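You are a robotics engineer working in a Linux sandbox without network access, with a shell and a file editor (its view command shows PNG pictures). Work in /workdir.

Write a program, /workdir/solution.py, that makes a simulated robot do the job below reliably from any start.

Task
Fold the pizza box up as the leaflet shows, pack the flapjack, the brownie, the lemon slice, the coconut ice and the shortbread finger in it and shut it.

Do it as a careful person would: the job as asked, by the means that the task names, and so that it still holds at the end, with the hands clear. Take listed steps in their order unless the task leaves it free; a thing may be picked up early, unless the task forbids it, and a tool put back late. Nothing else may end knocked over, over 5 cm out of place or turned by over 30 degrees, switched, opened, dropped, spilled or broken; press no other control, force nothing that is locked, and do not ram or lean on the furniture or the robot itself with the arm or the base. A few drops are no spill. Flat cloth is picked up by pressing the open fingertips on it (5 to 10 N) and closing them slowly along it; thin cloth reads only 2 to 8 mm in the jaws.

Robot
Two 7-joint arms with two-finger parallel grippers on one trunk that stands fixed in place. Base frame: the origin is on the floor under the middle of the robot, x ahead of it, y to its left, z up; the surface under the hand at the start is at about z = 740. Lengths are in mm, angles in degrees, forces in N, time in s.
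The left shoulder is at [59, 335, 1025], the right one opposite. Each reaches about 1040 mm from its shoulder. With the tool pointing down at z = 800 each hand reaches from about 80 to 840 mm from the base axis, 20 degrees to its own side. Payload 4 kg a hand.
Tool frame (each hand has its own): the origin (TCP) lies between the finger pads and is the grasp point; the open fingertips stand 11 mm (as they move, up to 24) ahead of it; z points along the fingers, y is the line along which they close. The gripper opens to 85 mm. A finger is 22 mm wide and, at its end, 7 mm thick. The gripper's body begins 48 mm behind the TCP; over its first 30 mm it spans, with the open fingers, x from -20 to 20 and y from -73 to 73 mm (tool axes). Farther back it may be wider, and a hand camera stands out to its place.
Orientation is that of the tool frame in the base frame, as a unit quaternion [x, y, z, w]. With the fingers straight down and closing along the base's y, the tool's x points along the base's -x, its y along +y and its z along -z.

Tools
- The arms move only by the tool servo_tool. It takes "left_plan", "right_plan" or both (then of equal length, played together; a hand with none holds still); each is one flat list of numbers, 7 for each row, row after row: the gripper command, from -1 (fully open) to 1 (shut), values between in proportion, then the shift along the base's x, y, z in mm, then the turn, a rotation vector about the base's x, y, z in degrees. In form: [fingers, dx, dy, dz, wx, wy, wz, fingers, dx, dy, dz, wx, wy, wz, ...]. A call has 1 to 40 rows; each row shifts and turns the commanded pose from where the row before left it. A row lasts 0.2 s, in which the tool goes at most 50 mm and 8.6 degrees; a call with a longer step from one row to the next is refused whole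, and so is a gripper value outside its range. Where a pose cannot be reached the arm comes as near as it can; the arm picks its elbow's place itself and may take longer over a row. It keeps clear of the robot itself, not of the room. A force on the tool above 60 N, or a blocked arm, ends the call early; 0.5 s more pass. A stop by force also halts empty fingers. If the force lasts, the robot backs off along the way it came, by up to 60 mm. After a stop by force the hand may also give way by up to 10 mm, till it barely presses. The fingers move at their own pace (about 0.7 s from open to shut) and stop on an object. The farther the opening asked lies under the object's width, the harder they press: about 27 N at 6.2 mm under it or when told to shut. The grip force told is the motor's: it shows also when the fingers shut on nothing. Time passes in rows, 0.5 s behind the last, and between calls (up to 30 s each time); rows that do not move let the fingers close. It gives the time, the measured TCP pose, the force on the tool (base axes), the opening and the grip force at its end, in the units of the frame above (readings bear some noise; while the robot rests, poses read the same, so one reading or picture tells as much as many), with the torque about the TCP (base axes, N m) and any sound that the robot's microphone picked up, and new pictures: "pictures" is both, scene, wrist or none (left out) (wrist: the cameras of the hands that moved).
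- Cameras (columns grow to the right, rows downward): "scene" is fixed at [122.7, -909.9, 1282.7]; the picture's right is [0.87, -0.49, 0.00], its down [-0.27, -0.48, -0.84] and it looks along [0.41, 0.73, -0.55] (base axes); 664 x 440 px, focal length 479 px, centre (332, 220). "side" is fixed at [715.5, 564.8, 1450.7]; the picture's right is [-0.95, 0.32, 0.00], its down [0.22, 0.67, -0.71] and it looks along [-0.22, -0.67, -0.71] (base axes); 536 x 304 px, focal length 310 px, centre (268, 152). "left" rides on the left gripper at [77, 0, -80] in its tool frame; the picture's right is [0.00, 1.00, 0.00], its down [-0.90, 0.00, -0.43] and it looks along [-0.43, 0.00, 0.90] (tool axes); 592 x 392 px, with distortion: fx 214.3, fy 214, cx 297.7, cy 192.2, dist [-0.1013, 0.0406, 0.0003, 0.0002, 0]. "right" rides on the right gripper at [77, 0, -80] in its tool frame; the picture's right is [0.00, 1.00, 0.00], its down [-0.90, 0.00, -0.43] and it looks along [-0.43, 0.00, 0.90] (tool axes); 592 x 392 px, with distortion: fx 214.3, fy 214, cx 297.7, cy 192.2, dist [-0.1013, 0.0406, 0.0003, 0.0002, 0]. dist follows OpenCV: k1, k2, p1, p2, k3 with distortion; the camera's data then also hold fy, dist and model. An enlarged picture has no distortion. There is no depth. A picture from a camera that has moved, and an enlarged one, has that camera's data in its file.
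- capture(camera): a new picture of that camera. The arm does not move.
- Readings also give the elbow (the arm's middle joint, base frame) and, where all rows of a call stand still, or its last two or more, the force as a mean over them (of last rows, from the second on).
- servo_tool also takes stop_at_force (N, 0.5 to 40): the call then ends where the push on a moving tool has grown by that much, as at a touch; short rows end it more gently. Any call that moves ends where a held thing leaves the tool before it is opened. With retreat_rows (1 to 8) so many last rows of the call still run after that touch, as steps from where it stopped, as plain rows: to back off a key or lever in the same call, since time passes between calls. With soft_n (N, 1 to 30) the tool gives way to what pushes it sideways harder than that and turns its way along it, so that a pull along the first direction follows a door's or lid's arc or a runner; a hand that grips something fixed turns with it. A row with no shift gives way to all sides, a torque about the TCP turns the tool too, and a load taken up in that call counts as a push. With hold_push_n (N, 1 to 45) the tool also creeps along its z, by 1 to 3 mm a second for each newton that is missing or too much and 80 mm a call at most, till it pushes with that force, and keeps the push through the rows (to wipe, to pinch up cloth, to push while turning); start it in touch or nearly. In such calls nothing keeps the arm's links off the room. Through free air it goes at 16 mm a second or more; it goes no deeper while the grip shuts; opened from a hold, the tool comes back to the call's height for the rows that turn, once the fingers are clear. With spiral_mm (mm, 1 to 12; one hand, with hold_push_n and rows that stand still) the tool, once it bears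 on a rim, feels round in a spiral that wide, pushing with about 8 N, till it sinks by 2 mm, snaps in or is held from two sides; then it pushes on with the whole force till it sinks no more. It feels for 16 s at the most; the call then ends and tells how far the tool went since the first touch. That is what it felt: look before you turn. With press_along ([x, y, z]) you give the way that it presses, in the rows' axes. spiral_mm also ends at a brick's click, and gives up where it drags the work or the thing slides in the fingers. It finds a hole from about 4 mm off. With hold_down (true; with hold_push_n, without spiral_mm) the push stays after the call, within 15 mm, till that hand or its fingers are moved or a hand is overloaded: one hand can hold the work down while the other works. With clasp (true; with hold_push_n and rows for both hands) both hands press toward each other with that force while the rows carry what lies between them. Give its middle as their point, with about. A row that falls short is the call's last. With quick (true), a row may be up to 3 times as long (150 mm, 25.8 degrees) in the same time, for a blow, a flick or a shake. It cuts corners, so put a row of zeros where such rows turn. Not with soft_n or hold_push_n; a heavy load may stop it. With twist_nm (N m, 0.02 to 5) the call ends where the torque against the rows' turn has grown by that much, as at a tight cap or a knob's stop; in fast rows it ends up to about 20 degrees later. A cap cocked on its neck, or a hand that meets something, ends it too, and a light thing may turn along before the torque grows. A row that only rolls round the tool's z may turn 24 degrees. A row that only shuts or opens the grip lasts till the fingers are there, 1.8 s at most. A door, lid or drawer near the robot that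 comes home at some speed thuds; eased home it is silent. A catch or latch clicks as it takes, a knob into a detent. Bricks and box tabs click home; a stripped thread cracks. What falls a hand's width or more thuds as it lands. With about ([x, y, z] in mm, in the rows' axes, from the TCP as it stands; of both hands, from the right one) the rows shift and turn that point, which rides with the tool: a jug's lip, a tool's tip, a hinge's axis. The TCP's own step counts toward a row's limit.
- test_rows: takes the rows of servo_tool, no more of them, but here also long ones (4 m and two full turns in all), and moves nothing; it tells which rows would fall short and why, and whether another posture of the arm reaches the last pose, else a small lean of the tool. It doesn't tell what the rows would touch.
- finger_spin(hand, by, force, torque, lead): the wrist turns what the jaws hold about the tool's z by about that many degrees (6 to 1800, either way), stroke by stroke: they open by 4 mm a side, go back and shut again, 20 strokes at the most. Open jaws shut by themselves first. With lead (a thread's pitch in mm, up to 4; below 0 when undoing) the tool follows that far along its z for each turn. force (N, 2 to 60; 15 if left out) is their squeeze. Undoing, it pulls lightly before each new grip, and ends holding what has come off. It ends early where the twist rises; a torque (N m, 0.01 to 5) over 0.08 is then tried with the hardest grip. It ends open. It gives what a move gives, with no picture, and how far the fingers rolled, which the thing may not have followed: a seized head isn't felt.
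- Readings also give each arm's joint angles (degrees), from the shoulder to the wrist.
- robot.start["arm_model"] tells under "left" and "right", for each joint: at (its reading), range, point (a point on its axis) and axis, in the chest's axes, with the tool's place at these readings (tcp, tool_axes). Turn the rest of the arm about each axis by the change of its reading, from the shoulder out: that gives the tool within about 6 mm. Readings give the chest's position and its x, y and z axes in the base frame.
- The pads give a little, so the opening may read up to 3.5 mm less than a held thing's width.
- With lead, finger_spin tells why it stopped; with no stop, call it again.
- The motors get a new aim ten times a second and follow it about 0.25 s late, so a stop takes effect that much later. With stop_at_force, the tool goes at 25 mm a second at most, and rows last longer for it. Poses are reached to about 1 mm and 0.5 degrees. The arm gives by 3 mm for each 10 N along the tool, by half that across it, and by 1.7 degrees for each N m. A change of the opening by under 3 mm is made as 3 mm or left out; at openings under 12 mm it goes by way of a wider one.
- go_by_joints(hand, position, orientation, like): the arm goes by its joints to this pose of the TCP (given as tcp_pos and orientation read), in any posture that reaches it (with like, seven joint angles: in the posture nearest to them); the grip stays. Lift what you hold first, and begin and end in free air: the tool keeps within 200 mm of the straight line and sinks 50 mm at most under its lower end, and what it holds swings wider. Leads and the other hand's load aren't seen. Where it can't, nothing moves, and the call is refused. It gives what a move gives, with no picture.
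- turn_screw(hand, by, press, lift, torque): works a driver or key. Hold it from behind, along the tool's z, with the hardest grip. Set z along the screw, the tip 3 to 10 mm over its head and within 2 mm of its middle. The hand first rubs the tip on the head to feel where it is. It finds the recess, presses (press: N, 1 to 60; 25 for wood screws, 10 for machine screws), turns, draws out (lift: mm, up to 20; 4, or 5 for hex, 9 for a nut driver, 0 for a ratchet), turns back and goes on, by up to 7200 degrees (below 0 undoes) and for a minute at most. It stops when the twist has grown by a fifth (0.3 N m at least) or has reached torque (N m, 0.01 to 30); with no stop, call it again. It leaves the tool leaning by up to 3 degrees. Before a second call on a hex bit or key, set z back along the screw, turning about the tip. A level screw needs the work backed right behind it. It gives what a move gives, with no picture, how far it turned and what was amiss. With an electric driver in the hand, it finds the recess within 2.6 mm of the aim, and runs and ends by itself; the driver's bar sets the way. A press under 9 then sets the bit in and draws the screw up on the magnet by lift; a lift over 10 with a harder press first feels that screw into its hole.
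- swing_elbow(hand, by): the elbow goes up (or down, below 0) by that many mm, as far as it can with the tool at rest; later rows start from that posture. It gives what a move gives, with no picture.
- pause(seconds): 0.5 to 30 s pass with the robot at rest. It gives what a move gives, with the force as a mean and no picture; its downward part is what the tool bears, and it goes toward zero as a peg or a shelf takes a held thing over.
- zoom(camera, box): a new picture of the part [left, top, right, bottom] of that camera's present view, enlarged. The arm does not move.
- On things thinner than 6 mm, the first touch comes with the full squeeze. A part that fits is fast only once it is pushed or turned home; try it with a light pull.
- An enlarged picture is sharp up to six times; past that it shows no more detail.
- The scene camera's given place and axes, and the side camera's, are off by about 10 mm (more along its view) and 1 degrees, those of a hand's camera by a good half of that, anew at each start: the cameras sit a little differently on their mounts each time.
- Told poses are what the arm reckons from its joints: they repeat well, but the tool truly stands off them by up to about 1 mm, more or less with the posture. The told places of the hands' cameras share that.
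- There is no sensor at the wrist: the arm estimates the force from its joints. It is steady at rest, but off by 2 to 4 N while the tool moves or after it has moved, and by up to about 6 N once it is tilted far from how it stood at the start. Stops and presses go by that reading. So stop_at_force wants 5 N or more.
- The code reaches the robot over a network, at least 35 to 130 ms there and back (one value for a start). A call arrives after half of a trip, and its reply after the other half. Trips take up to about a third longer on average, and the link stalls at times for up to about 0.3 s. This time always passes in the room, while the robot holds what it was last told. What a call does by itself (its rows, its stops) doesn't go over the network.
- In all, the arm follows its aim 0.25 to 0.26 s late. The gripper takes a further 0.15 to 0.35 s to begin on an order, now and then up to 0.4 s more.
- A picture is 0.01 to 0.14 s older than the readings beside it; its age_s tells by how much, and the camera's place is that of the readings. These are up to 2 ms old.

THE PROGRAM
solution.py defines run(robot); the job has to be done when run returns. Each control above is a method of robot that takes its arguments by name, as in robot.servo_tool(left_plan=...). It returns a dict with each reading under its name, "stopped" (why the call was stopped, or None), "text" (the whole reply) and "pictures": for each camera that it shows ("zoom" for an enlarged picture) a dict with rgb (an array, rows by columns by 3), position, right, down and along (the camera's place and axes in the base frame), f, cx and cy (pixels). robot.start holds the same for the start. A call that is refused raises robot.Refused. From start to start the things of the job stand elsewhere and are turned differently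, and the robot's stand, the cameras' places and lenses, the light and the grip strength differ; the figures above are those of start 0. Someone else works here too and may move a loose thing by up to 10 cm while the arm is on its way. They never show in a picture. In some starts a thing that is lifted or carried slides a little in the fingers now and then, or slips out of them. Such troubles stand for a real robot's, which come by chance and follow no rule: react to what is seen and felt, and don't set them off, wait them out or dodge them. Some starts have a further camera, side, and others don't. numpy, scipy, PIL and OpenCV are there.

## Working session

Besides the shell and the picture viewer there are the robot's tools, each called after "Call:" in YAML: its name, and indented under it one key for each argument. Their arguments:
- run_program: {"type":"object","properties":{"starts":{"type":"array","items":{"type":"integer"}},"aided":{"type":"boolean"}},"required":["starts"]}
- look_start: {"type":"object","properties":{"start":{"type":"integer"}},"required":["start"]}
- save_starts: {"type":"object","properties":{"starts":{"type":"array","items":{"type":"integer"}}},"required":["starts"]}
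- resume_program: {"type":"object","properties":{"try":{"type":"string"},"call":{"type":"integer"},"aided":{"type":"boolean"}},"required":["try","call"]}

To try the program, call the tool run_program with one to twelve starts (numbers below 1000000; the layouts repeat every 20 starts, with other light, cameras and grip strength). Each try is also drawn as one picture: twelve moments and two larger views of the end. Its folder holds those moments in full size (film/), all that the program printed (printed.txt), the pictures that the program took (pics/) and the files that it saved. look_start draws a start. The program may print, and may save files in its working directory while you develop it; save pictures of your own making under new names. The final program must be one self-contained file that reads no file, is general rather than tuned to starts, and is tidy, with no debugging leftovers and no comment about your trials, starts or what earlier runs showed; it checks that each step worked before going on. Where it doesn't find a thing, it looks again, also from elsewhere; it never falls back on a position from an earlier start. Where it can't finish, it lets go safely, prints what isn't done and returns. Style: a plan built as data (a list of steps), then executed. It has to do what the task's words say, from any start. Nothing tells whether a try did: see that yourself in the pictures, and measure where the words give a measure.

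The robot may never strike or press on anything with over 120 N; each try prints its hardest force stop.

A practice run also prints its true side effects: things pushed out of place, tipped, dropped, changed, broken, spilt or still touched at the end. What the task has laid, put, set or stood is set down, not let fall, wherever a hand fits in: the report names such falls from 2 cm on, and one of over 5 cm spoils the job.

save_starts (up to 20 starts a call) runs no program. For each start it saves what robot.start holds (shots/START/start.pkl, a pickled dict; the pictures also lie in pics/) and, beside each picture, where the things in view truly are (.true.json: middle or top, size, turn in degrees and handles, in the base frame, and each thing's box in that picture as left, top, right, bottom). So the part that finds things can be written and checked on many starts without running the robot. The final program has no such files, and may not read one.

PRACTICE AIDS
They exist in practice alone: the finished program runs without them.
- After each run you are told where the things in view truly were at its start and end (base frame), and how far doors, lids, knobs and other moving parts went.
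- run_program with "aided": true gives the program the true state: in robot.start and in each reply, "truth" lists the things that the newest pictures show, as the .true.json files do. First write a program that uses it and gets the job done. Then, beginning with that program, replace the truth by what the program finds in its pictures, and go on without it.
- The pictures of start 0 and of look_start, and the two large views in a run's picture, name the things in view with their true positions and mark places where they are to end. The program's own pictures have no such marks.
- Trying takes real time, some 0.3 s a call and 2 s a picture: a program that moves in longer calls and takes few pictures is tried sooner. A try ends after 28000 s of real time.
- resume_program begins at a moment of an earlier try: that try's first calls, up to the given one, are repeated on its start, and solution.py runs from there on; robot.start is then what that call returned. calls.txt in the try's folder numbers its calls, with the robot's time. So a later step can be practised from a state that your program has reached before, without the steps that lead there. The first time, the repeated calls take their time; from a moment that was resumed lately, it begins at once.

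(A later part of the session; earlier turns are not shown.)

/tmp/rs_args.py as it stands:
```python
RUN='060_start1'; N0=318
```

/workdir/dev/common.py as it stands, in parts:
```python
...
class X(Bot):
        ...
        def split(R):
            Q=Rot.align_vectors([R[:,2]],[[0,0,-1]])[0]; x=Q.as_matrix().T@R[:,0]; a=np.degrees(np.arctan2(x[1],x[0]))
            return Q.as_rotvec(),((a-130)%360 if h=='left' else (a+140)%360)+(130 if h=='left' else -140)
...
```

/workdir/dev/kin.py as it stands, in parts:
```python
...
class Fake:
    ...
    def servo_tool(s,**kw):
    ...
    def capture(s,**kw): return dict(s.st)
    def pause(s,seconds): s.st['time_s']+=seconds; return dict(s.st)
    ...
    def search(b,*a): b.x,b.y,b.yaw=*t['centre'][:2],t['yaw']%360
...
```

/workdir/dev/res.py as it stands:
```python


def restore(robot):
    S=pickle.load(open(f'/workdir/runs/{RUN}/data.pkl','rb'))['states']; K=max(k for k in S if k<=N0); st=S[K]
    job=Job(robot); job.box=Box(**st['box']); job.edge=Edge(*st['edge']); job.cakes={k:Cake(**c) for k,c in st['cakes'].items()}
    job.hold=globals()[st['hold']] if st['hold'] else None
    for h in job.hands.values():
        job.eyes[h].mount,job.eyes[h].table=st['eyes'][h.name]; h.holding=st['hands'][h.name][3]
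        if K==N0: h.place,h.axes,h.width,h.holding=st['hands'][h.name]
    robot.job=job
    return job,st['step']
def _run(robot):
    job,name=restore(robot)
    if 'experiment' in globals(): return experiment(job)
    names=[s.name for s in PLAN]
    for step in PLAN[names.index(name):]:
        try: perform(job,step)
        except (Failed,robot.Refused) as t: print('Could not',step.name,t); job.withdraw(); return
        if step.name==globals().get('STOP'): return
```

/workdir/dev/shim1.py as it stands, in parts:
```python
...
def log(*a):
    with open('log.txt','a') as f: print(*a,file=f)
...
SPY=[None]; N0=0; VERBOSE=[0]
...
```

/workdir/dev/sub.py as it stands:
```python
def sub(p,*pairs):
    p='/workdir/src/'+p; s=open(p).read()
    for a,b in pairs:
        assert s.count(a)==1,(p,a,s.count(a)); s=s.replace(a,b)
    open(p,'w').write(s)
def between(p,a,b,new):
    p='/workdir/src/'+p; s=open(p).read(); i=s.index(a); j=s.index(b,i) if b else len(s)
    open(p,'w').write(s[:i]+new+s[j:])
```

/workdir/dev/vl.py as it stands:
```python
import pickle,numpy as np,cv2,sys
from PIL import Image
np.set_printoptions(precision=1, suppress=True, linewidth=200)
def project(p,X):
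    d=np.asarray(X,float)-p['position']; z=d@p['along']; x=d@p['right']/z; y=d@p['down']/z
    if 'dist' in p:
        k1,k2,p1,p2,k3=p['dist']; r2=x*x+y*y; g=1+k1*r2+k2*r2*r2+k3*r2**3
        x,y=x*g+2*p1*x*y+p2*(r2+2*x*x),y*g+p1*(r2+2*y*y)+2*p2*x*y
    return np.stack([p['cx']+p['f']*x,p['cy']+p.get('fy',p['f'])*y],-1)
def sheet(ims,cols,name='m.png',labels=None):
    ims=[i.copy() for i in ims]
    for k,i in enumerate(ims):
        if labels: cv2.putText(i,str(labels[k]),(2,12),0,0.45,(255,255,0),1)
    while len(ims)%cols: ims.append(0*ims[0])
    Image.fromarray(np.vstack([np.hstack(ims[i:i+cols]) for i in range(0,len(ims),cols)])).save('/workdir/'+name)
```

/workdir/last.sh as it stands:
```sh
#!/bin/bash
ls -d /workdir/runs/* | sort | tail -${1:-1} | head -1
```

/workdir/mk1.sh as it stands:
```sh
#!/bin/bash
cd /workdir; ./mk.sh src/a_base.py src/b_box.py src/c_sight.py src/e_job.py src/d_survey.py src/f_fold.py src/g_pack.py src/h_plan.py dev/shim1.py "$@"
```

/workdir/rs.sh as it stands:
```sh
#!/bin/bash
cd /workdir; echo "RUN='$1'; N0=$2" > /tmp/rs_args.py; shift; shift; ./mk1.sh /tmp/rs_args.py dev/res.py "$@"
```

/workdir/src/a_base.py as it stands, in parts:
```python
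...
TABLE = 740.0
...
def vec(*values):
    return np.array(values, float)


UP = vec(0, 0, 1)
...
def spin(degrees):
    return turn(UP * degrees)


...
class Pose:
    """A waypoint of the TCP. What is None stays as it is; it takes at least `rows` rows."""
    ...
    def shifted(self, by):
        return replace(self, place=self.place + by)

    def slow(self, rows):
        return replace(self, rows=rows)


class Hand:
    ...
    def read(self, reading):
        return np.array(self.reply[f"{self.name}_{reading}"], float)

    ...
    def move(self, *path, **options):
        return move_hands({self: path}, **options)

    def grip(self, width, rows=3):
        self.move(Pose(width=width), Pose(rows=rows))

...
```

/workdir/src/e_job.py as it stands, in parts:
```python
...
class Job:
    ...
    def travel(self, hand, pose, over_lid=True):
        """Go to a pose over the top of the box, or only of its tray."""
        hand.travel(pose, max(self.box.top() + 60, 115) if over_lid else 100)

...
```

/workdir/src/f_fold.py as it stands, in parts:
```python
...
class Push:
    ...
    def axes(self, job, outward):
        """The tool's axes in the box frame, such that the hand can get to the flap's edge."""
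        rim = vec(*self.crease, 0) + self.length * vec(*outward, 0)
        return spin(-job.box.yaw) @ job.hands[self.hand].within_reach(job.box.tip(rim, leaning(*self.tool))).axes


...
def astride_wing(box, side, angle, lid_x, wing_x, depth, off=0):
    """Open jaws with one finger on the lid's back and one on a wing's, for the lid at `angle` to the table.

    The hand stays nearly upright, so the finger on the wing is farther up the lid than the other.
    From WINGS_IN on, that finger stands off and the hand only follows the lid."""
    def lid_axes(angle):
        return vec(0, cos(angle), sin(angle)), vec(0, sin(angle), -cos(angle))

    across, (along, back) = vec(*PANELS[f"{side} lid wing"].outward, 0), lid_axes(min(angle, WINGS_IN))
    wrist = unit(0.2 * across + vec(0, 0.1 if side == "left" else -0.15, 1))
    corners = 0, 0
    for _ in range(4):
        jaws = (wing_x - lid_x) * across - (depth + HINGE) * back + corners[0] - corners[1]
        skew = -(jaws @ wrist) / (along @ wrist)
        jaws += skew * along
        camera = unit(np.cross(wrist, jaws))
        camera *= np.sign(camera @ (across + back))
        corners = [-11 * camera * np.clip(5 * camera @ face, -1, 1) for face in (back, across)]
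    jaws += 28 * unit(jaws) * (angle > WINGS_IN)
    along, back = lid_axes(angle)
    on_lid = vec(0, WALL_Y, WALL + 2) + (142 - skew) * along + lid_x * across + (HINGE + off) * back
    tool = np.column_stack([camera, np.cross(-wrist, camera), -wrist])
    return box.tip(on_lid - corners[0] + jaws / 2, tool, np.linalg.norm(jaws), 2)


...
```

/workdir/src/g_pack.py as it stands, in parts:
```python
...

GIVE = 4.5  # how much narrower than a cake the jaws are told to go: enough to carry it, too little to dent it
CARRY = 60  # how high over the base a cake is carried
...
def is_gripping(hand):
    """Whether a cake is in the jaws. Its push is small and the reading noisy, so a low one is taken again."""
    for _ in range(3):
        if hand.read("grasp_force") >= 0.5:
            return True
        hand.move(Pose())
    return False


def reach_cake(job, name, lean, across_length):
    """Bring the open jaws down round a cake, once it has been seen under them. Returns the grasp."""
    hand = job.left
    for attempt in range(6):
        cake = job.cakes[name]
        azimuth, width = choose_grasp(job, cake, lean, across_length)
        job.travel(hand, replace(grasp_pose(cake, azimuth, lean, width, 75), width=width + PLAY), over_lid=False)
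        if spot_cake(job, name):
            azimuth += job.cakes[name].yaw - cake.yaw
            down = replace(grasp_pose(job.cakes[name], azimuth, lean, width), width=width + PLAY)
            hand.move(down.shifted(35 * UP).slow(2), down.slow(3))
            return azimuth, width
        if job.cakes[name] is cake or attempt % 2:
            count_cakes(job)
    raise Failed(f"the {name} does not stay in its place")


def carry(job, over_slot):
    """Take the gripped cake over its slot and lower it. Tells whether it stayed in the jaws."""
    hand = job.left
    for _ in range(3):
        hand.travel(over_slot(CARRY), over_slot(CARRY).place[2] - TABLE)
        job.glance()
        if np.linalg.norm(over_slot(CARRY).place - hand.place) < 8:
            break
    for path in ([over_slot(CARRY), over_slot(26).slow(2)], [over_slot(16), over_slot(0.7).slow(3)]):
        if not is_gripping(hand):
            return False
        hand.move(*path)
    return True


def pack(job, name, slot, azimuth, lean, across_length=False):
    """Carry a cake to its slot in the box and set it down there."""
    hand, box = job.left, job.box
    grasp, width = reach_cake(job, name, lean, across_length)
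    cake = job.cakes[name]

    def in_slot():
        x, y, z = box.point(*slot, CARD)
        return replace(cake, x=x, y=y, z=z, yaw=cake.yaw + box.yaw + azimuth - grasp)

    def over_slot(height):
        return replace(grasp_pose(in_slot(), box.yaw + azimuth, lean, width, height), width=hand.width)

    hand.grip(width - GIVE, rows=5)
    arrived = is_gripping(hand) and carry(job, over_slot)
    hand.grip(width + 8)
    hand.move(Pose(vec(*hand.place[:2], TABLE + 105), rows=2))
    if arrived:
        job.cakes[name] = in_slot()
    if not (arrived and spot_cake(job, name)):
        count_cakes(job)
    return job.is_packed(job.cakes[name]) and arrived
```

Call:
resume_program:
  try: "060_start1"
  call: 318

```text
start 1: the program ran to its end; ended at 1044 s after 360 calls; force stops 0; side effects: none; picture: runs/064_start1/film.png
truly, at the start (base frame, mm): pizza box middle [454.0, -235.0, 741.0], turned 165.0 degrees; flapjack middle [423.0, 115.0, 749.0], turned 143.0 degrees; pizza box inside top [453.0, -236.0, 743.0], turned 165.0 degrees; brownie middle [509.0, 140.0, 750.0], turned -15.0 degrees; lemon slice middle [590.0, 168.0, 750.0], turned 149.0 degrees; coconut ice middle [619.0, 32.0, 750.0], turned 169.0 degrees; shortbread finger middle [377.0, 26.0, 748.0], turned 173.0 degrees; pizza box left side middle [565.0, -265.0, 741.0], turned to 0.0 degrees (shut 90.0, open 0.0); pizza box front wall middle [485.0, -118.0, 741.0], turned to -0.0 degrees (shut 90.0, open 0.0); pizza box back wall middle [422.0, -351.0, 741.0], turned to -0.0 degrees (shut 90.0, open 0.0); pizza box left front ear middle [597.0, -147.0, 741.0], turned to -0.0 degrees (shut 90.0, open 0.0); pizza box wall top middle [492.0, -92.0, 741.0],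 turned to -0.0 degrees (shut 90.0, open 0.0); pizza box left back ear middle [534.0, -381.0, 741.0], turned to 0.0 degrees (shut 90.0, open 0.0); pizza box right side middle [342.0, -205.0, 741.0], turned to 0.0 degrees (shut 90.0, open 0.0); pizza box inner wall middle [499.0, -66.0, 741.0], turned to 0.0 degrees (shut 90.0, open 0.0); pizza box right front ear middle [374.0, -86.0, 741.0], turned to -0.0 degrees (shut 90.0, open 0.0)
truly, at the end (base frame, mm): pizza box middle [435.0, -200.0, 741.0], turned 179.0 degrees; flapjack middle [423.0, 115.0, 749.0], turned 143.0 degrees; pizza box inside top [435.0, -202.0, 743.0], turned 179.0 degrees; brownie middle [509.0, 140.0, 750.0], turned -15.0 degrees; lemon slice middle [590.0, 168.0, 750.0], turned 149.0 degrees; coconut ice middle [619.0, 32.0, 750.0], turned 169.0 degrees; shortbread finger middle [377.0, 26.0, 748.0], turned 173.0 degrees; pizza box lid flap middle [432.0, -501.0, 843.0], turned to 103.1 degrees (shut 90.0, open 0.0); pizza box right lid wing middle [335.0, -423.0, 809.0], turned to 54.4 degrees (shut 90.0, open 0.0); pizza box lid middle [432.0, -427.0, 794.0], turned to -1.7 degrees (shut 90.0, open 0.0); pizza box wall top middle [436.0, -107.0, 790.0], turned to 80.6 degrees (shut 90.0, open 0.0); pizza box left lid wing middle [530.0, -425.0, 809.0], turned to 55.8 degrees (shut 90.0, open 0.0); pizza box front wall middle [436.0, -104.0, 766.0], turned to 89.5 degrees (shut 90.0, open 0.0); pizza box inner wall middle [436.0, -111.0, 767.0], turned to 98.5 degrees (shut 90.0, open 0.0); pizza box right back ear middle [369.0, -290.0, 766.0], turned to 96.2 degrees (shut 90.0, open 0.0); pizza box left front ear middle [498.0, -108.0, 766.0], turned to 89.6 degrees (shut 90.0, open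 0.0)
truly, parts that move: pizza box left side turns from 90 (shut) to 0 (open) degrees: 0 at the start, 0 to 0 on the way, 0 at the end; pizza box front wall turns from 90 (shut) to 0 (open) degrees: -0 at the start, -0 to 89.5 on the way, 89.5 at the end; pizza box back wall turns from 90 (shut) to 0 (open) degrees: -0 at the start, -0 to -0 on the way, -0 at the end; pizza box left front ear turns from 90 (shut) to 0 (open) degrees: -0 at the start, -0 to 89.6 on the way, 89.6 at the end; pizza box wall top turns from 90 (shut) to 0 (open) degrees: -0 at the start, -0 to 80.6 on the way, 80.6 at the end; pizza box left back ear turns from 90 (shut) to 0 (open) degrees: 0 at the start, 0 to 0 on the way, 0 at the end; pizza box right side turns from 90 (shut) to 0 (open) degrees: 0 at the start, 0 to 0 on the way, 0 at the end; pizza box inner wall turns from 90 (shut) to 0 (open) degrees: 0 at the start, 0 to 98.5 on the way, 98.5 at the end
```

```bash
cd /workdir && cat $(./last.sh)/log.txt | cut -c1-600
```

```text
still 1.2:-0.3,-0.3 1.2:-0.3,-0.3 1.4:-0.3,-0.3 1.1:-0.3,-0.3 1.1:-0.3,-0.3 1.4:-0.3,-0.3 1.2:-0.3,-0.3 1.4:-0.3,-0.3 1.2:-0.3,-0.3 1.2:-0.3,-0.3 1.3:-0.3,-0.3 1.1:-0.3,-0.3 1.2:-0.3,-0.3 1.2:-0.3,-0.3 1.4:-0.3,-0.3 1.4:-0.3,-0.3 1.3:-0.3,-0.3 1.2:-0.3,-0.3 1.4:-0.3,-0.3 1.2:-0.3,-0.3 1.2:-0.3,-0.3 1.1:-0.3,-0.3 1.1:-0.3,-0.3 1.1:-0.3,-0.3 1.4:-0.3,-0.3 1.2:-0.3,-0.3 1.2:-0.3,-0.3 1.2:-0.3,-0.3 1.2:-0.3,-0.3 1.3:-0.3,-0.3
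move1 1.3:-0.3,-0.3 1.3:-0.3,-0.3 1.3:-0.3,-0.3 1.2:-0.3,-0.3 1.2:-0.3,-0.3 1.3:-0.3,-0.3 1.3:-0.3,-0.3 1.3:-0.3,-0.3 1.3:-0.3,-0.3 1.3:-0.3,-0.3 1.2:-0.3,-0.3 1.2:-0.3,-0.3 1.3:-0.3,-0.3 1.3:-0.3,-0.3 1.3:-0.3,-0.3 1.2:-0.3,-0.3 1.2:-0.3,-0.3 1.3:-0.3,-0.3 1.3:-0.3,-0.3 1.3:-0.3,-0.3 1.3:-0.3,-0.3 1.2:-0.3,-0.3 1.3:-0.3,-0.3 1.3:-0.3,-0.3 1.3:-0.3,-0.3 1.3:-0.3,-0.3 1.3:-0.3,-0.3 1.3:-0.3,-0.3 1.2:-0.3,-0.3 1.2:-0.3,-0.3
move3 1.2:-0.3,-0.3 1.2:-0.3,-0.3 1.2:-0.3,-0.3 1.2:-0.3,-0.3 1.1:-0.3,-0.3 1.2:-0.3,-0.3 1.2:-0.3,-0.3 1.2:-0.3,-0.3 1.2:-0.3,-0.3 1.2:-0.3,-0.3 1.2:-0.3,-0.3 1.1:-0.3,-0.3 1.2:-0.3,-0.3 1.2:-0.3,-0.3 1.2:-0.3,-0.3 1.1:0.5,0.5 1.1:0.5,0.5 1.2:0.5,0.5 1.2:0.5,0.5 1.2:0.5,0.5 1.2:0.5,0.5 1.2:0.5,0.5 1.1:0.5,0.5 1.1:0.5,0.5 1.2:0.5,0.5 1.2:0.5,0.5 1.2:0.5,0.5 1.1:0.5,0.5 1.2:-0.3,-0.3 1.2:-0.3,-0.3
time_s: 1042.6
left_tcp_pos: [419.2, -47.6, 1000.9]
left_orientation: [0.993, -0.005, 0.0, 0.12]
left_ft_force: [-0.7, -0.3, -0.9]
left_torque: [0.18, -0.17, -0.17]
left_width: 29.2
left_grasp_force: 0.1
left_joint angles: [45.7, 24.4, 8.5, 85.5, -16.2, 62.5, -31.1]
left_elbow: [186.0, 209.1, 1406.9]
right_tcp_pos: [414.5, -371.6, 1000.3]
right_orientation: [0.993, -0.008, 0.001, -0.119]
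right_ft_force: [1.8, -0.5, -2.5]
right_torque: [-0.04, 0.29, -0.03]
right_width: 84.8
right_grasp_force: 0.1
right_joint angles: [-52.0, 16.7, -43.0, 102.4, -2.4, 67.4, 10.1]
right_elbow: [127.1, -427.0, 1429.0]
left joints allow a turn about the tool's z of: [270.0, -180.0]
chest position: [-0.3, -0.1, 1024.8]
chest axes: [[1.0, 0.0, 0.0], [0.0, 1.0, 0.0], [0.0, 0.0, 1.0]]
end 678 1043.7 real 328
```

```bash
cd /workdir && cat > /tmp/x.py <<'E'
def experiment(job):
    h=job.left; R=job.robot
    def cmd(w): return R.servo_tool(left_plan=[1-2*w/85,0,0,0,0,0,0])
    def trial(stages):
        for s in stages:
            t0=SPY[0].t; r=cmd(W+s); dt=r['time_s']-t0
        rs=[r,R.pause(seconds=0.5),R.pause(seconds=0.5)]
        cmd(W+14)
        return f"{np.mean([x['left_width'] for x in rs[1:]])-W:.1f}/{np.mean([x['left_grasp_force'] for x in rs[1:]]):.1f}"+'!'*bool(r['stopped'])+(f"({dt:.1f}s,{r['left_width']-W:.1f}/{r['left_grasp_force']})" if dt>1.55 else '')
    for name,lean in (('shortbread finger',15),('lemon slice',10),('flapjack',20),('brownie',20),('coconut ice',10)):
        _,W=reach_cake(job,name,lean,False)
        SPY[0].step='x'; log(name,W)
        for stages in ((1.5,-2),(-2,),(0.5,-3),(-3,)):
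            log(stages,*[trial(stages) for _ in range(7)])
        h.move(Pose(h.place+80*UP))
E
./rs.sh 060_start1 318 /tmp/x.py
```

```text
(no output)
```

Call:
resume_program:
  try: "060_start1"
  call: 318

```text
start 1: the program ran to its end; ended at 1366 s after 650 calls; force stops 0; side effects: none; picture: runs/065_start1/film.png
truly, at the start (base frame, mm): pizza box middle [454.0, -235.0, 741.0], turned 165.0 degrees; flapjack middle [423.0, 115.0, 749.0], turned 143.0 degrees; pizza box inside top [453.0, -236.0, 743.0], turned 165.0 degrees; brownie middle [509.0, 140.0, 750.0], turned -15.0 degrees; lemon slice middle [590.0, 168.0, 750.0], turned 149.0 degrees; coconut ice middle [619.0, 32.0, 750.0], turned 169.0 degrees; shortbread finger middle [377.0, 26.0, 748.0], turned 173.0 degrees; pizza box left side middle [565.0, -265.0, 741.0], turned to 0.0 degrees (shut 90.0, open 0.0); pizza box front wall middle [485.0, -118.0, 741.0], turned to -0.0 degrees (shut 90.0, open 0.0); pizza box back wall middle [422.0, -351.0, 741.0], turned to -0.0 degrees (shut 90.0, open 0.0); pizza box left front ear middle [597.0, -147.0, 741.0], turned to -0.0 degrees (shut 90.0, open 0.0); pizza box wall top middle [492.0, -92.0, 741.0], turned to -0.0 degrees (shut 90.0, open 0.0); pizza box left back ear middle [534.0, -381.0, 741.0], turned to 0.0 degrees (shut 90.0, open 0.0); pizza box right side middle [342.0, -205.0, 741.0], turned to 0.0 degrees (shut 90.0, open 0.0); pizza box inner wall middle [499.0, -66.0, 741.0], turned to 0.0 degrees (shut 90.0, open 0.0); pizza box right front ear middle [374.0, -86.0, 741.0], turned to -0.0 degrees (shut 90.0, open 0.0)
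truly, at the end (base frame, mm): pizza box middle [435.0, -200.0, 741.0], turned 179.0 degrees; flapjack middle [424.0, 115.0, 749.0], turned 137.0 degrees; pizza box inside top [435.0, -202.0, 743.0], turned 179.0 degrees; brownie middle [506.0, 139.0, 750.0], turned -14.0 degrees; lemon slice middle [591.0, 167.0, 750.0], turned 148.0 degrees; coconut ice middle [621.0, 31.0, 750.0], turned 168.0 degrees; shortbread finger middle [377.0, 26.0, 748.0], turned 173.0 degrees; pizza box left front ear middle [498.0, -108.0, 766.0], turned to 89.6 degrees (shut 90.0, open 0.0); pizza box lid flap middle [432.0, -501.0, 843.0], turned to 103.1 degrees (shut 90.0, open 0.0); pizza box right lid wing middle [335.0, -423.0, 809.0], turned to 54.4 degrees (shut 90.0, open 0.0); pizza box lid middle [432.0, -427.0, 794.0], turned to -1.7 degrees (shut 90.0, open 0.0); pizza box left lid wing middle [530.0, -425.0, 809.0], turned to 55.8 degrees (shut 90.0, open 0.0); pizza box wall top middle [436.0, -107.0, 790.0], turned to 80.6 degrees (shut 90.0, open 0.0); pizza box front wall middle [436.0, -104.0, 766.0], turned to 89.5 degrees (shut 90.0, open 0.0); pizza box inner wall middle [436.0, -111.0, 767.0], turned to 98.5 degrees (shut 90.0, open 0.0); pizza box right back ear middle [369.0, -290.0, 766.0], turned to 96.2 degrees (shut 90.0, open 0.0)
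truly, parts that move: pizza box left side turns from 90 (shut) to 0 (open) degrees: 0 at the start, 0 to 89.4 on the way, 89.4 at the end; pizza box front wall turns from 90 (shut) to 0 (open) degrees: -0 at the start, -0 to 89.5 on the way, 89.5 at the end; pizza box back wall turns from 90 (shut) to 0 (open) degrees: -0 at the start, -0 to 23 on the way, 23 at the end; pizza box left front ear turns from 90 (shut) to 0 (open) degrees: -0 at the start, -0 to 89.6 on the way, 89.6 at the end; pizza box wall top turns from 90 (shut) to 0 (open) degrees: -0 at the start, -0 to 80.6 on the way, 80.6 at the end; pizza box left back ear turns from 90 (shut) to 0 (open) degrees: 0 at the start, 0 to 97.4 on the way, 97.4 at the end; pizza box right side turns from 90 (shut) to 0 (open) degrees: 0 at the start, 0 to 88.8 on the way, 88.8 at the end; pizza box inner wall turns from 90 (shut) to 0 (open) degrees: 0 at the start, 0 to 98.5 on the way, 98.5 at the end
```

```bash
cd /workdir && cat $(./last.sh)/log.txt | cut -c1-600
```

```text
   [320] shor misfit 1.43 d=[ 0.2 -0.8 -0.2] 
shortbread finger 28
(1.5, -2) -2.0/0.1 -2.0/0.1 -2.0/0.1 -2.0/0.1 -2.0/0.1 -2.0/0.1 -2.0/0.1
(-2,) -2.0/0.1 -2.0/0.1 -2.0/0.1 -2.0/0.0 -2.0/0.1 -2.0/0.1 -2.0/0.1
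(0.5, -3) -2.6/1.0 -2.4/1.1 -2.8/1.1 -2.4/1.1 -2.4/0.9 -2.8/1.1 -2.4/0.8
(-3,) -2.4/0.9 -2.8/1.0 -2.4/1.1 -2.4/0.6 -2.8/1.5 -2.8/1.0 -2.4/1.1
   [450] lemo misfit 1.39 d=[-0.5 -1.8 -1.5] 
lemon slice 34
(1.5, -2) -1.8/1.5 -1.6/1.4 -1.4/0.3 -2.0/1.1 -1.6/1.0 -1.2/0.7 -2.0/0.5
(-2,) -1.6/0.9 -1.2/1.0 -2.0/1.0 -1.6/1.1 -1.2/0.8 -2.0/1.1 -1.6/1.1
(0.5, -3) -4.0/2.3 -2.8/1.4 -2.4/0.8 -2.4/0.6 -2.8/0.9 -2.4/1.0 -2.2/0.8
(-3,) -2.8/1.2 -2.4/1.0 -2.4/0.9 -2.8/1.3 -2.4/1.0 -2.4/0.6 -2.8/0.9
   [580] flap misfit 0.94 d=[ 0.  -0.8 -5.2] 
flapjack 34
(1.5, -2) -2.4/2.0 -1.6/1.5 -1.6/1.6 -2.4/2.0 -1.6/0.1 -1.6/0.1 -1.6/0.1
(-2,) -1.6/0.0 -1.6/0.1 -1.6/0.1 -1.6/0.2 -1.6/0.1 -1.6/0.1 -1.6/0.1
(0.5, -3) -2.4/1.3 -2.0/0.8 -2.8/1.1 -2.4/1.2 -2.0/1.0 -2.8/1.5 -2.4/0.8
(-3,) -2.0/1.1 -2.8/0.8(1.6s,-2.8/1.0) -2.4/0.7 -2.0/1.2 -2.8/1.0 -2.4/1.2 -2.0/0.7
   [710] brow misfit 1.55 d=[-3.  1.  1.] 
brownie 44
(1.5, -2) -1.6/0.8 -1.2/1.1 -1.8/1.0 -1.6/1.2 -3.2/2.0 -1.8/0.9 -1.6/1.1
(-2,) -1.6/1.1!(1.8s,-1.6/0.7) -1.6/0.6(1.6s,-1.6/1.0) -1.6/0.8!(1.9s,-1.6/0.7) -1.2/1.4!(2.0s,8.0/0.0) -2.8/1.5 -1.6/1.1 -3.2/2.0
(0.5, -3) -2.4/1.3 -2.4/1.1 -3.6/2.1 -3.6/1.9 -3.2/2.2 -3.6/1.9 -2.4/0.8
(-3,) -3.6/1.6 -3.2/1.8 -3.2/2.2 -3.6/1.9 -3.6/1.9 -3.6/1.9 -2.4/0.6!(2.0s,6.4/1.6)
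   [840] coco misfit 0.93 d=[-0.8  0.2  0.8] 
coconut ice 36
(1.5, -2) -3.2/1.8 -1.6/0.9 -1.6/1.0 -2.8/1.4 -1.4/0.9 -2.8/1.5 -1.6/1.4
(-2,) -3.2/1.6 -1.8/0.9 -1.6/1.2 -2.8/1.7 -1.6/1.0!(2.4s,-2.0/0.1) -1.6/0.6 -1.6/0.2
(0.5, -3) -4.4/1.8 -4.4/1.6 -4.4/1.3 -2.8/0.8 -2.8/1.2 -4.4/1.5 -4.4/1.4
(-3,) -2.8/1.4 -2.6/0.9 -4.4/1.6 -4.4/1.7 -4.4/1.5 -4.4/1.6 -3.0/0.9
end 968 1366.0 real 888
```

```bash
cd /workdir && cat > /tmp/x.py <<'E'
def experiment(job):
    h=job.left; R=job.robot
    def rel(name):
        R.capture(camera='left'); t=SPY[0].new.get(name)
        if not t: return 'unseen'
        return f"{h.axes.T@(vec(*t['centre'])-h.read('tcp_pos'))} t{t['tilt']} f{h.read('grasp_force')}"
    for name,lean in (('shortbread finger',15),('lemon slice',10),('flapjack',20),('brownie',20),('coconut ice',10)):
        az,W=reach_cake(job,name,lean,False)
        SPY[0].step='x'
        for give in (1.6,2.3,3):
            h.grip(W-give); f=np.mean([h.move(Pose())['left_grasp_force'] for _ in range(4)])
            if f>0.4: break
            h.grip(W+14)
        log(name,W,give,round(f,2),rel(name))
        home=Pose(h.place.copy(),h.axes.copy(),h.width); up=home.shifted(60*UP)
        for k in range(2):
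            far=Pose(vec(430,-120,up.place[2]+20),spin(-70)@h.axes,h.width)
            h.travel(far,up.place[2]-TABLE); a=rel(name); h.travel(up,up.place[2]-TABLE); log('  ',a,rel(name))
        h.move(home.shifted(16*UP).slow(2),home.shifted(0.7*UP).slow(3)); h.grip(W+14)
        h.move(Pose(h.place+80*UP))
E
./rs.sh 060_start1 318 /tmp/x.py
```

```text
(no output)
```

Call:
resume_program:
  try: "060_start1"
  call: 318
  aided: true

```text
start 1: the program ran to its end; ended at 740 s after 100 calls; force stops 0; side effects: none; picture: runs/066_start1/film.png
truly, at the start (base frame, mm): pizza box middle [454.0, -235.0, 741.0], turned 165.0 degrees; flapjack middle [423.0, 115.0, 749.0], turned 143.0 degrees; pizza box inside top [453.0, -236.0, 743.0], turned 165.0 degrees; brownie middle [509.0, 140.0, 750.0], turned -15.0 degrees; lemon slice middle [590.0, 168.0, 750.0], turned 149.0 degrees; coconut ice middle [619.0, 32.0, 750.0], turned 169.0 degrees; shortbread finger middle [377.0, 26.0, 748.0], turned 173.0 degrees; pizza box left side middle [565.0, -265.0, 741.0], turned to 0.0 degrees (shut 90.0, open 0.0); pizza box front wall middle [485.0, -118.0, 741.0], turned to -0.0 degrees (shut 90.0, open 0.0); pizza box back wall middle [422.0, -351.0, 741.0], turned to -0.0 degrees (shut 90.0, open 0.0); pizza box left front ear middle [597.0, -147.0, 741.0], turned to -0.0 degrees (shut 90.0, open 0.0); pizza box wall top middle [492.0, -92.0, 741.0], turned to -0.0 degrees (shut 90.0, open 0.0); pizza box left back ear middle [534.0, -381.0, 741.0], turned to 0.0 degrees (shut 90.0, open 0.0); pizza box right side middle [342.0, -205.0, 741.0], turned to 0.0 degrees (shut 90.0, open 0.0); pizza box inner wall middle [499.0, -66.0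, 741.0], turned to 0.0 degrees (shut 90.0, open 0.0); pizza box right front ear middle [374.0, -86.0, 741.0], turned to -0.0 degrees (shut 90.0, open 0.0)
truly, at the end (base frame, mm): pizza box middle [435.0, -200.0, 741.0], turned 179.0 degrees; flapjack middle [424.0, 115.0, 749.0], turned 137.0 degrees; pizza box inside top [435.0, -202.0, 743.0], turned 179.0 degrees; brownie middle [508.0, 141.0, 750.0], turned -14.0 degrees; lemon slice middle [589.0, 167.0, 750.0], turned 148.0 degrees; coconut ice middle [619.0, 32.0, 750.0], turned 168.0 degrees; shortbread finger middle [377.0, 25.0, 748.0], turned 173.0 degrees; pizza box left front ear middle [498.0, -108.0, 766.0], turned to 89.6 degrees (shut 90.0, open 0.0); pizza box lid flap middle [432.0, -501.0, 843.0], turned to 103.1 degrees (shut 90.0, open 0.0); pizza box right lid wing middle [335.0, -423.0, 809.0], turned to 54.4 degrees (shut 90.0, open 0.0); pizza box lid middle [432.0, -427.0, 794.0], turned to -1.7 degrees (shut 90.0, open 0.0); pizza box left lid wing middle [530.0, -425.0, 809.0], turned to 55.8 degrees (shut 90.0, open 0.0); pizza box wall top middle [436.0, -107.0, 790.0], turned to 80.6 degrees (shut 90.0, open 0.0); pizza box front wall middle [436.0, -104.0, 766.0], turned to 89.5 degrees (shut 90.0, open 0.0); pizza box inner wall middle [436.0, -111.0, 767.0], turned to 98.5 degrees (shut 90.0, open 0.0); pizza box right back ear middle [369.0, -290.0, 766.0], turned to 96.2 degrees (shut 90.0, open 0.0)
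truly, parts that move: pizza box left side turns from 90 (shut) to 0 (open) degrees: 0 at the start, 0 to 89.4 on the way, 89.4 at the end; pizza box front wall turns from 90 (shut) to 0 (open) degrees: -0 at the start, -0 to 89.5 on the way, 89.5 at the end; pizza box back wall turns from 90 (shut) to 0 (open) degrees: -0 at the start, -0 to 23 on the way, 23 at the end; pizza box left front ear turns from 90 (shut) to 0 (open) degrees: -0 at the start, -0 to 89.6 on the way, 89.6 at the end; pizza box wall top turns from 90 (shut) to 0 (open) degrees: -0 at the start, -0 to 80.6 on the way, 80.6 at the end; pizza box left back ear turns from 90 (shut) to 0 (open) degrees: 0 at the start, 0 to 97.4 on the way, 97.4 at the end; pizza box right side turns from 90 (shut) to 0 (open) degrees: 0 at the start, 0 to 88.8 on the way, 88.8 at the end; pizza box inner wall turns from 90 (shut) to 0 (open) degrees: 0 at the start, 0 to 98.5 on the way, 98.5 at the end
```

```bash
cd /workdir && cat $(./last.sh)/log.txt | cut -c1-600
```

```text
   [320] shor misfit 1.43 d=[ 0.2 -0.8 -0.2] err=[0.6 0. ]
shortbread finger 28 1.6 0.98 [-1.3 -0.3 19.6] t0 f0.7
   [-0.2  0.3 19.2] t0 f1.1 [-0.6 -0.2 19.3] t0 f0.9
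   [-0.7  0.5 19. ] t0 f1.0 [-0.7  0.5 19.4] t0 f1.3
   [340] lemo misfit 1.40 d=[-2.  -1.  -0.8] err=[-0.4 -0.2]
lemon slice 34 1.6 2.25 [-0.6  0.4 16.9] t0 f2.3
   [-0.5 -0.5 16.6] t0 f2.5 [-0.9  0.1 16.5] t0 f2.5
   [-0.4  0.1 16.8] t0 f1.9 [-0.1  0.8 16.4] t0 f2.0
   [360] flap misfit 0.94 d=[ 0.2 -1.  -5. ] err=[1.6 0.5]
flapjack 34 1.6 0.95 [-1.7  0.2 18.7] t0 f1.0
   [-2.  -0.1 18.2] t0 f1.3 [-1.6 -0.4 17.9] t0 f0.8
   [-1.8  0.5 18.1] t0 f1.1 [-1.1  0.2 18.1] t0 f0.7
   [380] brow misfit 1.58 d=[-2.5  0.8  1.2] err=[-1.4  0.5]
brownie 44 1.6 0.62 [-1.4 -0.  16.8] t0 f0.3
   [-1.9  0.4 16.6] t0 f0.7 [-2.1 -0.5 16.6] t0 f0.4
   [-2.1 -0.3 16.3] t0 f0.3 [-2.1 -0.1 16.3] t0 f0.8
   [400] coco misfit 0.90 d=[-0.2  0.2  0.8] err=[ 1.6 -0.2]
coconut ice 36 1.6 1.6 [-2.   0.3 17.1] t0 f1.8
   [-2.4 -0.2 17.5] t0 f1.3 [-2.1 -0.5 17.6] t0 f1.6
   [-2.9 -0.1 16.9] t0 f1.4 [-2.6  0.2 16.6] t0 f1.7
end 418 740.3 real 209
```

```bash
cd /workdir && for s in 2 3 4; do echo == $s; grep -v "gap \|pinch\|off \| q=.*[A-Z]=" runs/060_start$s/log.txt | cut -c1-150 | awk '/^[a-z]/{printf "%s%s", (n?"; ":""), $0; n=1; next}{if(n)print ""; n=0; print}' | cut -c1-200; done; sed -n '329,345p' runs/060_start3/calls.txt | tr '\n' ';'
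```

```text
== 2
find the blank @0; measure the cameras and the table's edge @4
   mounts [  0.6   0.4  -0.5   7.4  -1.2 -18.5] [-0.1  0.4  0.2  4.1 -2.  -5.7] edge 272 -0.0005 box 432,-160/163.8 q=921/0.98 [0.3 0.5 0.2]
find the cakes @12
   [18] cakes br 491,113 m0.6 e1 co 593,68 m0.7 e1 le 571,177 m1.0 e2 fl 313,25 m0.7 e2 sh 373,212 m1.2 e2
bring the blank to the edge @18
   [33] box 386,-282/175.6 d=[ 9.  8. -4.] q=544/0.98 
   [48] box 381,-289/179.0 d=[ 4.  1. -1.] q=549/0.98 
raise the right side @48; break the far creases @61; set the right side upright @84; raise the left side @97; set the left side upright @115; fold the back ears in @122; fold the front ears in @131; b
   [171] box 325,-311/179.2 d=[ 5.  1. -1.] q=487/0.99 
raise the front wall @171; roll the inner wall down and lock it @183
   [200] heard: click, click
bring the lid's wing over the edge @203; press the back ears home @208; raise the back wall @223; fold the left wing @229; fold the right wing @250; raise the lid's flap @257; fold the lid's flap over
   [292] flap misfit 0.90 d=[0.8 1.8 3.5] err=[-1.2  1. ]
   [294] grip w 30.7 f 3.4
   [302] flap misfit 1.42 d=[-1.8  1.2  4. ] err=[-1.4  0.1]
pack the brownie @302
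   [304] brow misfit 1.46 d=[-0.8  1.2  0.8] err=[-1.7  0.5]
   [306] grip w 40.8 f 2.8
   [314] brow misfit 2.11 d=[ 0.2  6.  -0.2] err=[0.7 6.3]
pack the lemon slice @314
   [316] lemo misfit 1.27 d=[-1.5 -1.8  0.5] err=[-2.7 -0.8]
   [318] grip w 30.7 f 3.0
   [326] lemo misfit 1.58 d=[-0.5  3.8 -1. ] err=[-0.9  0.6]
pack the coconut ice @326
   [328] coco misfit 0.95 d=[-1.5 -0.8 -1.2] err=[-1.5 -0.2]
   [330] grip w 40.3 f 2.3
   [338] coco misfit 0.94 d=[-1.2  2.5  0. ] err=[-1.5  1.4]
pack the shortbread finger @338
   [340] shor misfit 1.34 d=[ 0.5 -0.5  0.5] err=[-1.5  0.2]
   [342] grip w 23.3 f 0.0
   [353] cakes sh 381,307 m1.2 e3 co 399,-146 m1.0 e1 le 472,-166 m1.6 e3 fl 471,-243 m1.5 e2 br 398,-257 m2.0 e3
   [355] shor misfit 1.36 d=[ 1.  -0.2  0.5] err=[-1.5  1.5]
   [357] grip w 25.2 f 3.4
   [365] shor misfit 1.32 d=[ 0.2 -0.5  2. ] err=[-0.3 -0.9]
bring the box between the hands @365; shut the lid @377; end 396 767.2 real 1119
== 3
find the blank @0; measure the cameras and the table's edge @4
   mounts [ 0.1  0.2 -0.   0.6  1.4 -5.5] [ 0.2  0.5 -0.   1.7 -1.7 -0. ] edge 271 -0.0047 box 534,-235/166.5 q=983/0.99 [-0.1  0.8  0.4]
find the cakes @12
   [18] cakes fl 432,212 m1.1 e3 co 350,-31 m0.9 e3 br 416,48 m1.4 e1 sh 537,84 m1.2 e1 le 631,89 m1.7 e17
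bring the blank to the edge @18
   [33] box 395,-296/176.0 d=[18.  4. -4.] q=533/0.99 
   [48] box 383,-289/179.0 d=[ 6.  1. -1.] q=553/0.95 
raise the right side @63; break the far creases @76; set the right side upright @99; raise the left side @112; set the left side upright @130; fold the back ears in @137; fold the front ears in @146; 
   [187] box 324,-311/180.0 d=[ 4.  1. -0.] q=484/0.98 
raise the front wall @187; roll the inner wall down and lock it @199
   [216] heard: click, click
bring the lid's wing over the edge @219; press the back ears home @224; raise the back wall @239; fold the left wing @245; fold the right wing @265; raise the lid's flap @272; fold the lid's flap over
   [307] flap misfit 0.81 d=[-0.5 -2.5 -0.5] err=[-2.   0.2]
   [309] stop: stopped in row 6 (left hand): the held thing left the tool; the commanded pose is now the 
   [309] grip w 30.7 f 2.8
   [310] grip w 30.7 f 2.2
   [318] flap misfit 1.60 d=[ 0.  0. -4.] err=[0.  0.8]
pack the brownie @318
   [320] brow misfit 1.10 d=[-2.8  1.2 -0.8] err=[-3.   0.8]
   [322] grip w 40.3 f 2.2
   [330] brow misfit 1.88 d=[-4.5  0.2  2. ] err=[-3.5  1.6]
pack the lemon slice @330
   [332] lemo misfit 1.80 d=[ 12.    5.5 -26.2] err=[-5.   3.5]
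   [333] grip w 48.5 f 0.1
   [334] lemo misfit 1.44 d=[  4.2  -2.2 -18.5] err=[-0.7  1.2]
   [340] cakes co 350,-31 m0.9 e3 sh 537,84 m1.2 e1 le 630,89 m1.8 e18 fl 470,-246 m1.5 e3 br 396,-260 m1.9 e4
   [342] lemo misfit 1.87 d=[ 14.5   3.8 -26.2] err=[-3.7  1.8]
   [343] grip w 48.5 f 0.1
   [344] lemo misfit 1.48 d=[  1.5  -1.8 -18.2] err=[-2.2  0. ]
   [350] cakes co 350,-31 m0.8 e3 sh 537,84 m1.2 e1 le 648,93 m2.0 e2 fl 471,-245 m1.4 e3 br 396,-259 m1.9 e4
   [352] lemo misfit 1.47 d=[-2.2 -2.  -1.8] err=[-2.7  0. ]
   [354] grip w 30.3 f 2.8
   [362] lemo misfit 1.52 d=[-0.2  2.2  0.2] err=[-1.1  1.9]
pack the coconut ice @362
   [364] coco misfit 0.93 d=[2.2 0.2 0. ] err=[-0.7  0. ]
   [366] grip w 40.0 f 2.3
   [374] coco misfit 0.95 d=[-1.  -0.5  0. ] err=[-0.8  0.8]
pack the shortbread finger @374
   [376] shor misfit 1.41 d=[-1.2 -0.2 -0.2] err=[-1.5  0.8]
   [378] grip w 24.8 f 2.9
   [386] shor misfit 1.31 d=[-1.  -1.5  1.5] err=[-0.5  0.7]
bring the box between the hands @386; shut the lid @398; end 417 795.0 real 1130
== 4
find the blank @0; measure the cameras and the table's edge @4
   mounts [ 0.4 -0.3 -0.4  1.4  4.2 -3.7] [ 0.  -0.3 -0.3 -1.6  1.3 -0.2] edge 271 -0.0042 box 472,-355/193.5 q=1001/0.99 [0.  1.  0.2]
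find the cakes @12
   [18] cakes br 408,-18 m0.5 e1 fl 443,74 m0.7 e1 co 374,166 m1.0 e3 le 609,-6 m1.0 e1 sh 331,-23 m1.2 e1
bring the blank to the edge @18
   [33] box 378,-294/183.9 d=[ 1. -4.  4.] q=561/0.99 
   [48] box 377,-288/181.2 d=[-1.  2.  1.] q=562/0.99 
raise the right side @48; break the far creases @61; set the right side upright @84; raise the left side @97; set the left side upright @115; fold the back ears in @122; fold the front ears in @131; b
   [171] box 322,-311/180.2 d=[ 2.  1. -0.] q=480/1.00 
raise the front wall @171; roll the inner wall down and lock it @183
   [201] heard: click, click
bring the lid's wing over the edge @204; press the back ears home @209; raise the back wall @224; fold the left wing @230; fold the right wing @250; raise the lid's flap @257; fold the lid's flap over
   [292] flap misfit 0.97 d=[ 0.2 -1.5  5. ] err=[-0.7 -0.5]
   [294] grip w 30.4 f 3.3
   [302] flap misfit 1.50 d=[-0.2 -0.5  4.8] err=[-1.1 -0.9]
pack the brownie @302
   [304] brow misfit 1.42 d=[-1.2 -1.   2. ] err=[-0.2 -1.5]
   [306] grip w 40.4 f 2.5
   [314] brow misfit 2.15 d=[-2.5 -0.8  1.8] err=[-2.9 -0.7]
pack the lemon slice @314
   [316] lemo misfit 1.37 d=[-1.  -2.5  0.8] err=[-0.5 -2. ]
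   [318] grip w 30.4 f 3.1
   [326] lemo misfit 1.50 d=[ 0.5  1.  -0.5] err=[-0.5 -0.4]
pack the coconut ice @326
   [328] coco misfit 0.91 d=[ 2.5 -1.   0.5] err=[0.3 1.2]
   [330] grip w 40.0 f 1.7
   [338] coco misfit 0.97 d=[ 1.2 -2.2 -1.7] err=[ 0.2 -0.1]
pack the shortbread finger @338
   [340] shor misfit 1.41 d=[0.5 0.5 0. ] err=[-0.5  0.2]
   [342] grip w 24.4 f 4.7
   [350] shor misfit 1.32 d=[ 0.5 -2.   0.2] err=[ 0.6 -1.1]
bring the box between the hands @350; shut the lid @362; end 381 753.3 real 1074
329 636.5 s servo_tool;330 636.6 s capture;331 639.8 s servo_tool;332 639.9 s capture;333 641.8 s servo_tool;334 641.9 s capture;335 646.6 s servo_tool;336 646.7 s capture;337 650.2 s servo_tool;338 650.3 s capture;339 653.8 s servo_tool;340 653.9 s capture;341 663.0 s servo_tool;342 663.1 s capture;343 665.0 s servo_tool;344 665.1 s capture;345 669.8 s servo_tool;
```

```bash
cd /workdir && python - <<'E'
import sys; sys.path.insert(0,'dev')
from sub import *
sub('g_pack.py',("GIVE = 4.5  # how much narrower than a cake the jaws are told to go: enough to carry it, too little to dent it",
"GIVES = (3, 3.8)  # how much narrower than a cake the jaws are told to go: enough to carry it, too little to spoil it"),
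('''    for _ in range(3):
        if hand.read("grasp_force") >= 0.5:''','''    for _ in range(4):
        if hand.read("grasp_force") >= 0.4:'''),
('''    hand.grip(width - GIVE, rows=5)
    arrived = is_gripping(hand) and carry(job, over_slot)
''','''    arrived = take(hand, width) and carry(job, over_slot)
'''),
('''def carry(job''','''def take(hand, width):
    """Close the jaws gently on a cake of this width, and a little farther if they don't feel it."""
    for give in GIVES:
        hand.grip(width - give, rows=5)
        if is_gripping(hand):
            return True
        hand.grip(width + 8)
    return False


def carry(job'''),
("if job.cakes[name] is cake or attempt % 2:","if job.cakes[name] is cake or attempt == 3:"))
E
cat dev/vt.py | head -60
```

```text
"""offline vision bench"""
import sys,pickle,time; sys.path.insert(0,'/workdir/dev')
from vl import sheet
exec(''.join(open(f'/workdir/src/{n}.py').read() for n in ('a_base','b_box','c_sight')))
np.set_printoptions(precision=1, suppress=True, linewidth=200)
SH={'right side':'RS','left side':'LS','right front ear':'RF','left front ear':'LF','right back ear':'RB','left back ear':'LB','front wall':'FW','wall top':'WT','inner wall':'IW','back wall':'BW','lid':'LID','right lid wing':'RW','left lid wing':'LW','lid flap':'FL','base':'B'}
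def tpose(T):
    t=T['pizza box']; yaw=t['yaw']
    ys=[np.degrees(np.arctan2(*(np.array(v['axis'])[1::-1])))+o for k,o in(('back wall',0),('front wall',180),('right side',90),('left side',-90)) if (v:=T.get(k))]
    yaw+=np.mean([0]+[(y-yaw+180)%360-180 for y in ys]); c=vec(*t['centre'])+spin(yaw)@vec(0,-96.5*(1-cos(t['tilt'])),0)
    return c[0],c[1],yaw%360,t['tilt']
def tbox(T):
    b=Box(*tpose(T)[:3])
    for k in SH:
        if k in T: b.angles[k]=T[k]['now']
    tilt=tpose(T)[3]
    if b.angles['back wall']>5: b.angles['base']=tilt; b.angles['back wall']-=tilt
    return b
class H:
    def __init__(s,n): s.name=n
def draw(view,box,scale=2,card=False):
    im=np.clip(np.exp(np.dstack([view.colour[...,2]+view.eye.table[2]+0*view.card]*3)),0,255).astype(np.uint8)
    if card: im=np.dstack([127+127*np.maximum(view.card,0),127+127*view.table,127+127*(view.card<0)*(-view.card-view.table)]).astype(np.uint8)
    elif hasattr(view,'rgb'): im=view.rgb
    im=cv2.resize(im,None,fx=scale,fy=scale,interpolation=cv2.INTER_CUBIC)
    if box:
        S=box.solids(); b,n=view.outline(S)
        for p in view.project(b@np.concatenate(S)): cv2.circle(im,tuple(int(16*((q+0.5)*scale-0.5)) for q in p),12,(0,0,255),-1,shift=4)
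    return im
def mkview(eyes,p):
    v=View(eyes[p['cam']],p['pic']); v.rgb=cv2.undistort(p['pic']['rgb'],v.lens,np.array(p['pic']['dist'])); return v
def load(run):
    D=pickle.load(open(f'/workdir/runs/{run}/data.pkl','rb'))
    for p in D['pics']:
        if p['pic']['rgb'].ndim<3: p['pic']['rgb']=cv2.imdecode(p['pic']['rgb'],1)
    eyes={n:Eye(None,H(n)) for n in ('left','right')}
    if D.get('states'):
        for n,(m,t) in D['states'][max(D['states'])]['eyes'].items(): eyes[n].mount,eyes[n].table=m,t
    return D,eyes
```

```bash
cd /workdir && cat > sm.sh <<'E'
#!/bin/bash
# compact summary of anomalies in runs
for d in "$@"; do echo "== $d $(tail -1 runs/$d/log.txt)"; python - runs/$d/log.txt <<'P'
import sys,re
step=''
for l in open(sys.argv[1]):
    l=l.rstrip()
    if not l.startswith(' '): step=l; continue
    bad=any(k in l for k in ('stop:','WITHDRAW','LOST','short by','ERR','reach ','cakes ')) 
    if 'cakes ' in l and step.startswith('find the cakes') and l.count(' m')==5 and max(map(int,re.findall(r' e(\d+)',l)+[0]))<6 and max(map(float,re.findall(r' m(-?[\d.]+)',l)))<2: bad=False
    if m:=re.search(r'misfit ([-\d.]+) d=\[(.*?)\] ?(?:err=\[(.*?)\])?',l):
        d=[abs(float(x)) for x in m[2].split()]; e=[abs(float(x)) for x in (m[3] or '0').split()]
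        bad=float(m[1])>2.2 or max(d)>9 or max(e)>7
    if m:=re.search(r'grip w [\d.]+ f ([\d.]+)',l): bad=float(m[1])<0.4 or float(m[1])>4
    if m:=re.search(r'q=(\d+)/([\d.]+)',l): bad|=float(m[2])<0.85 or int(m[1])<70
    if m:=re.search(r'\] box .*d=\[(.*?)\]',l): bad|=max(abs(float(x)) for x in m[1].split())>(25 if 'bring' in step else 12)
    if m:=re.search(r'gap (\d+) links \((\d), (\d)',l): bad=int(m[1])<(100 if m[2]==m[3]=='6' else 130)
    if m:=re.search(r'off \w+ (\d+)/(\d+)',l): bad=int(m[1])>13 or int(m[2])>4
    if bad: print(' ',step[:26],'|',l.strip()[:150])
P
done
E
chmod +x sm.sh; ./sm.sh 060_start2; ./mk1.sh
```

```text
== 060_start2 end 396 767.2 real 1119
  slide the box back onto th | [277] box 329,-286/178.1 d=[ 3. 36. -2.] q=455/0.99  BW=16
  pack the shortbread finger | [342] grip w 23.3 f 0.0
  pack the shortbread finger | [353] cakes sh 381,307 m1.2 e3 co 399,-146 m1.0 e1 le 472,-166 m1.6 e3 fl 471,-243 m1.5 e2 br 398,-257 m2.0 e3
```

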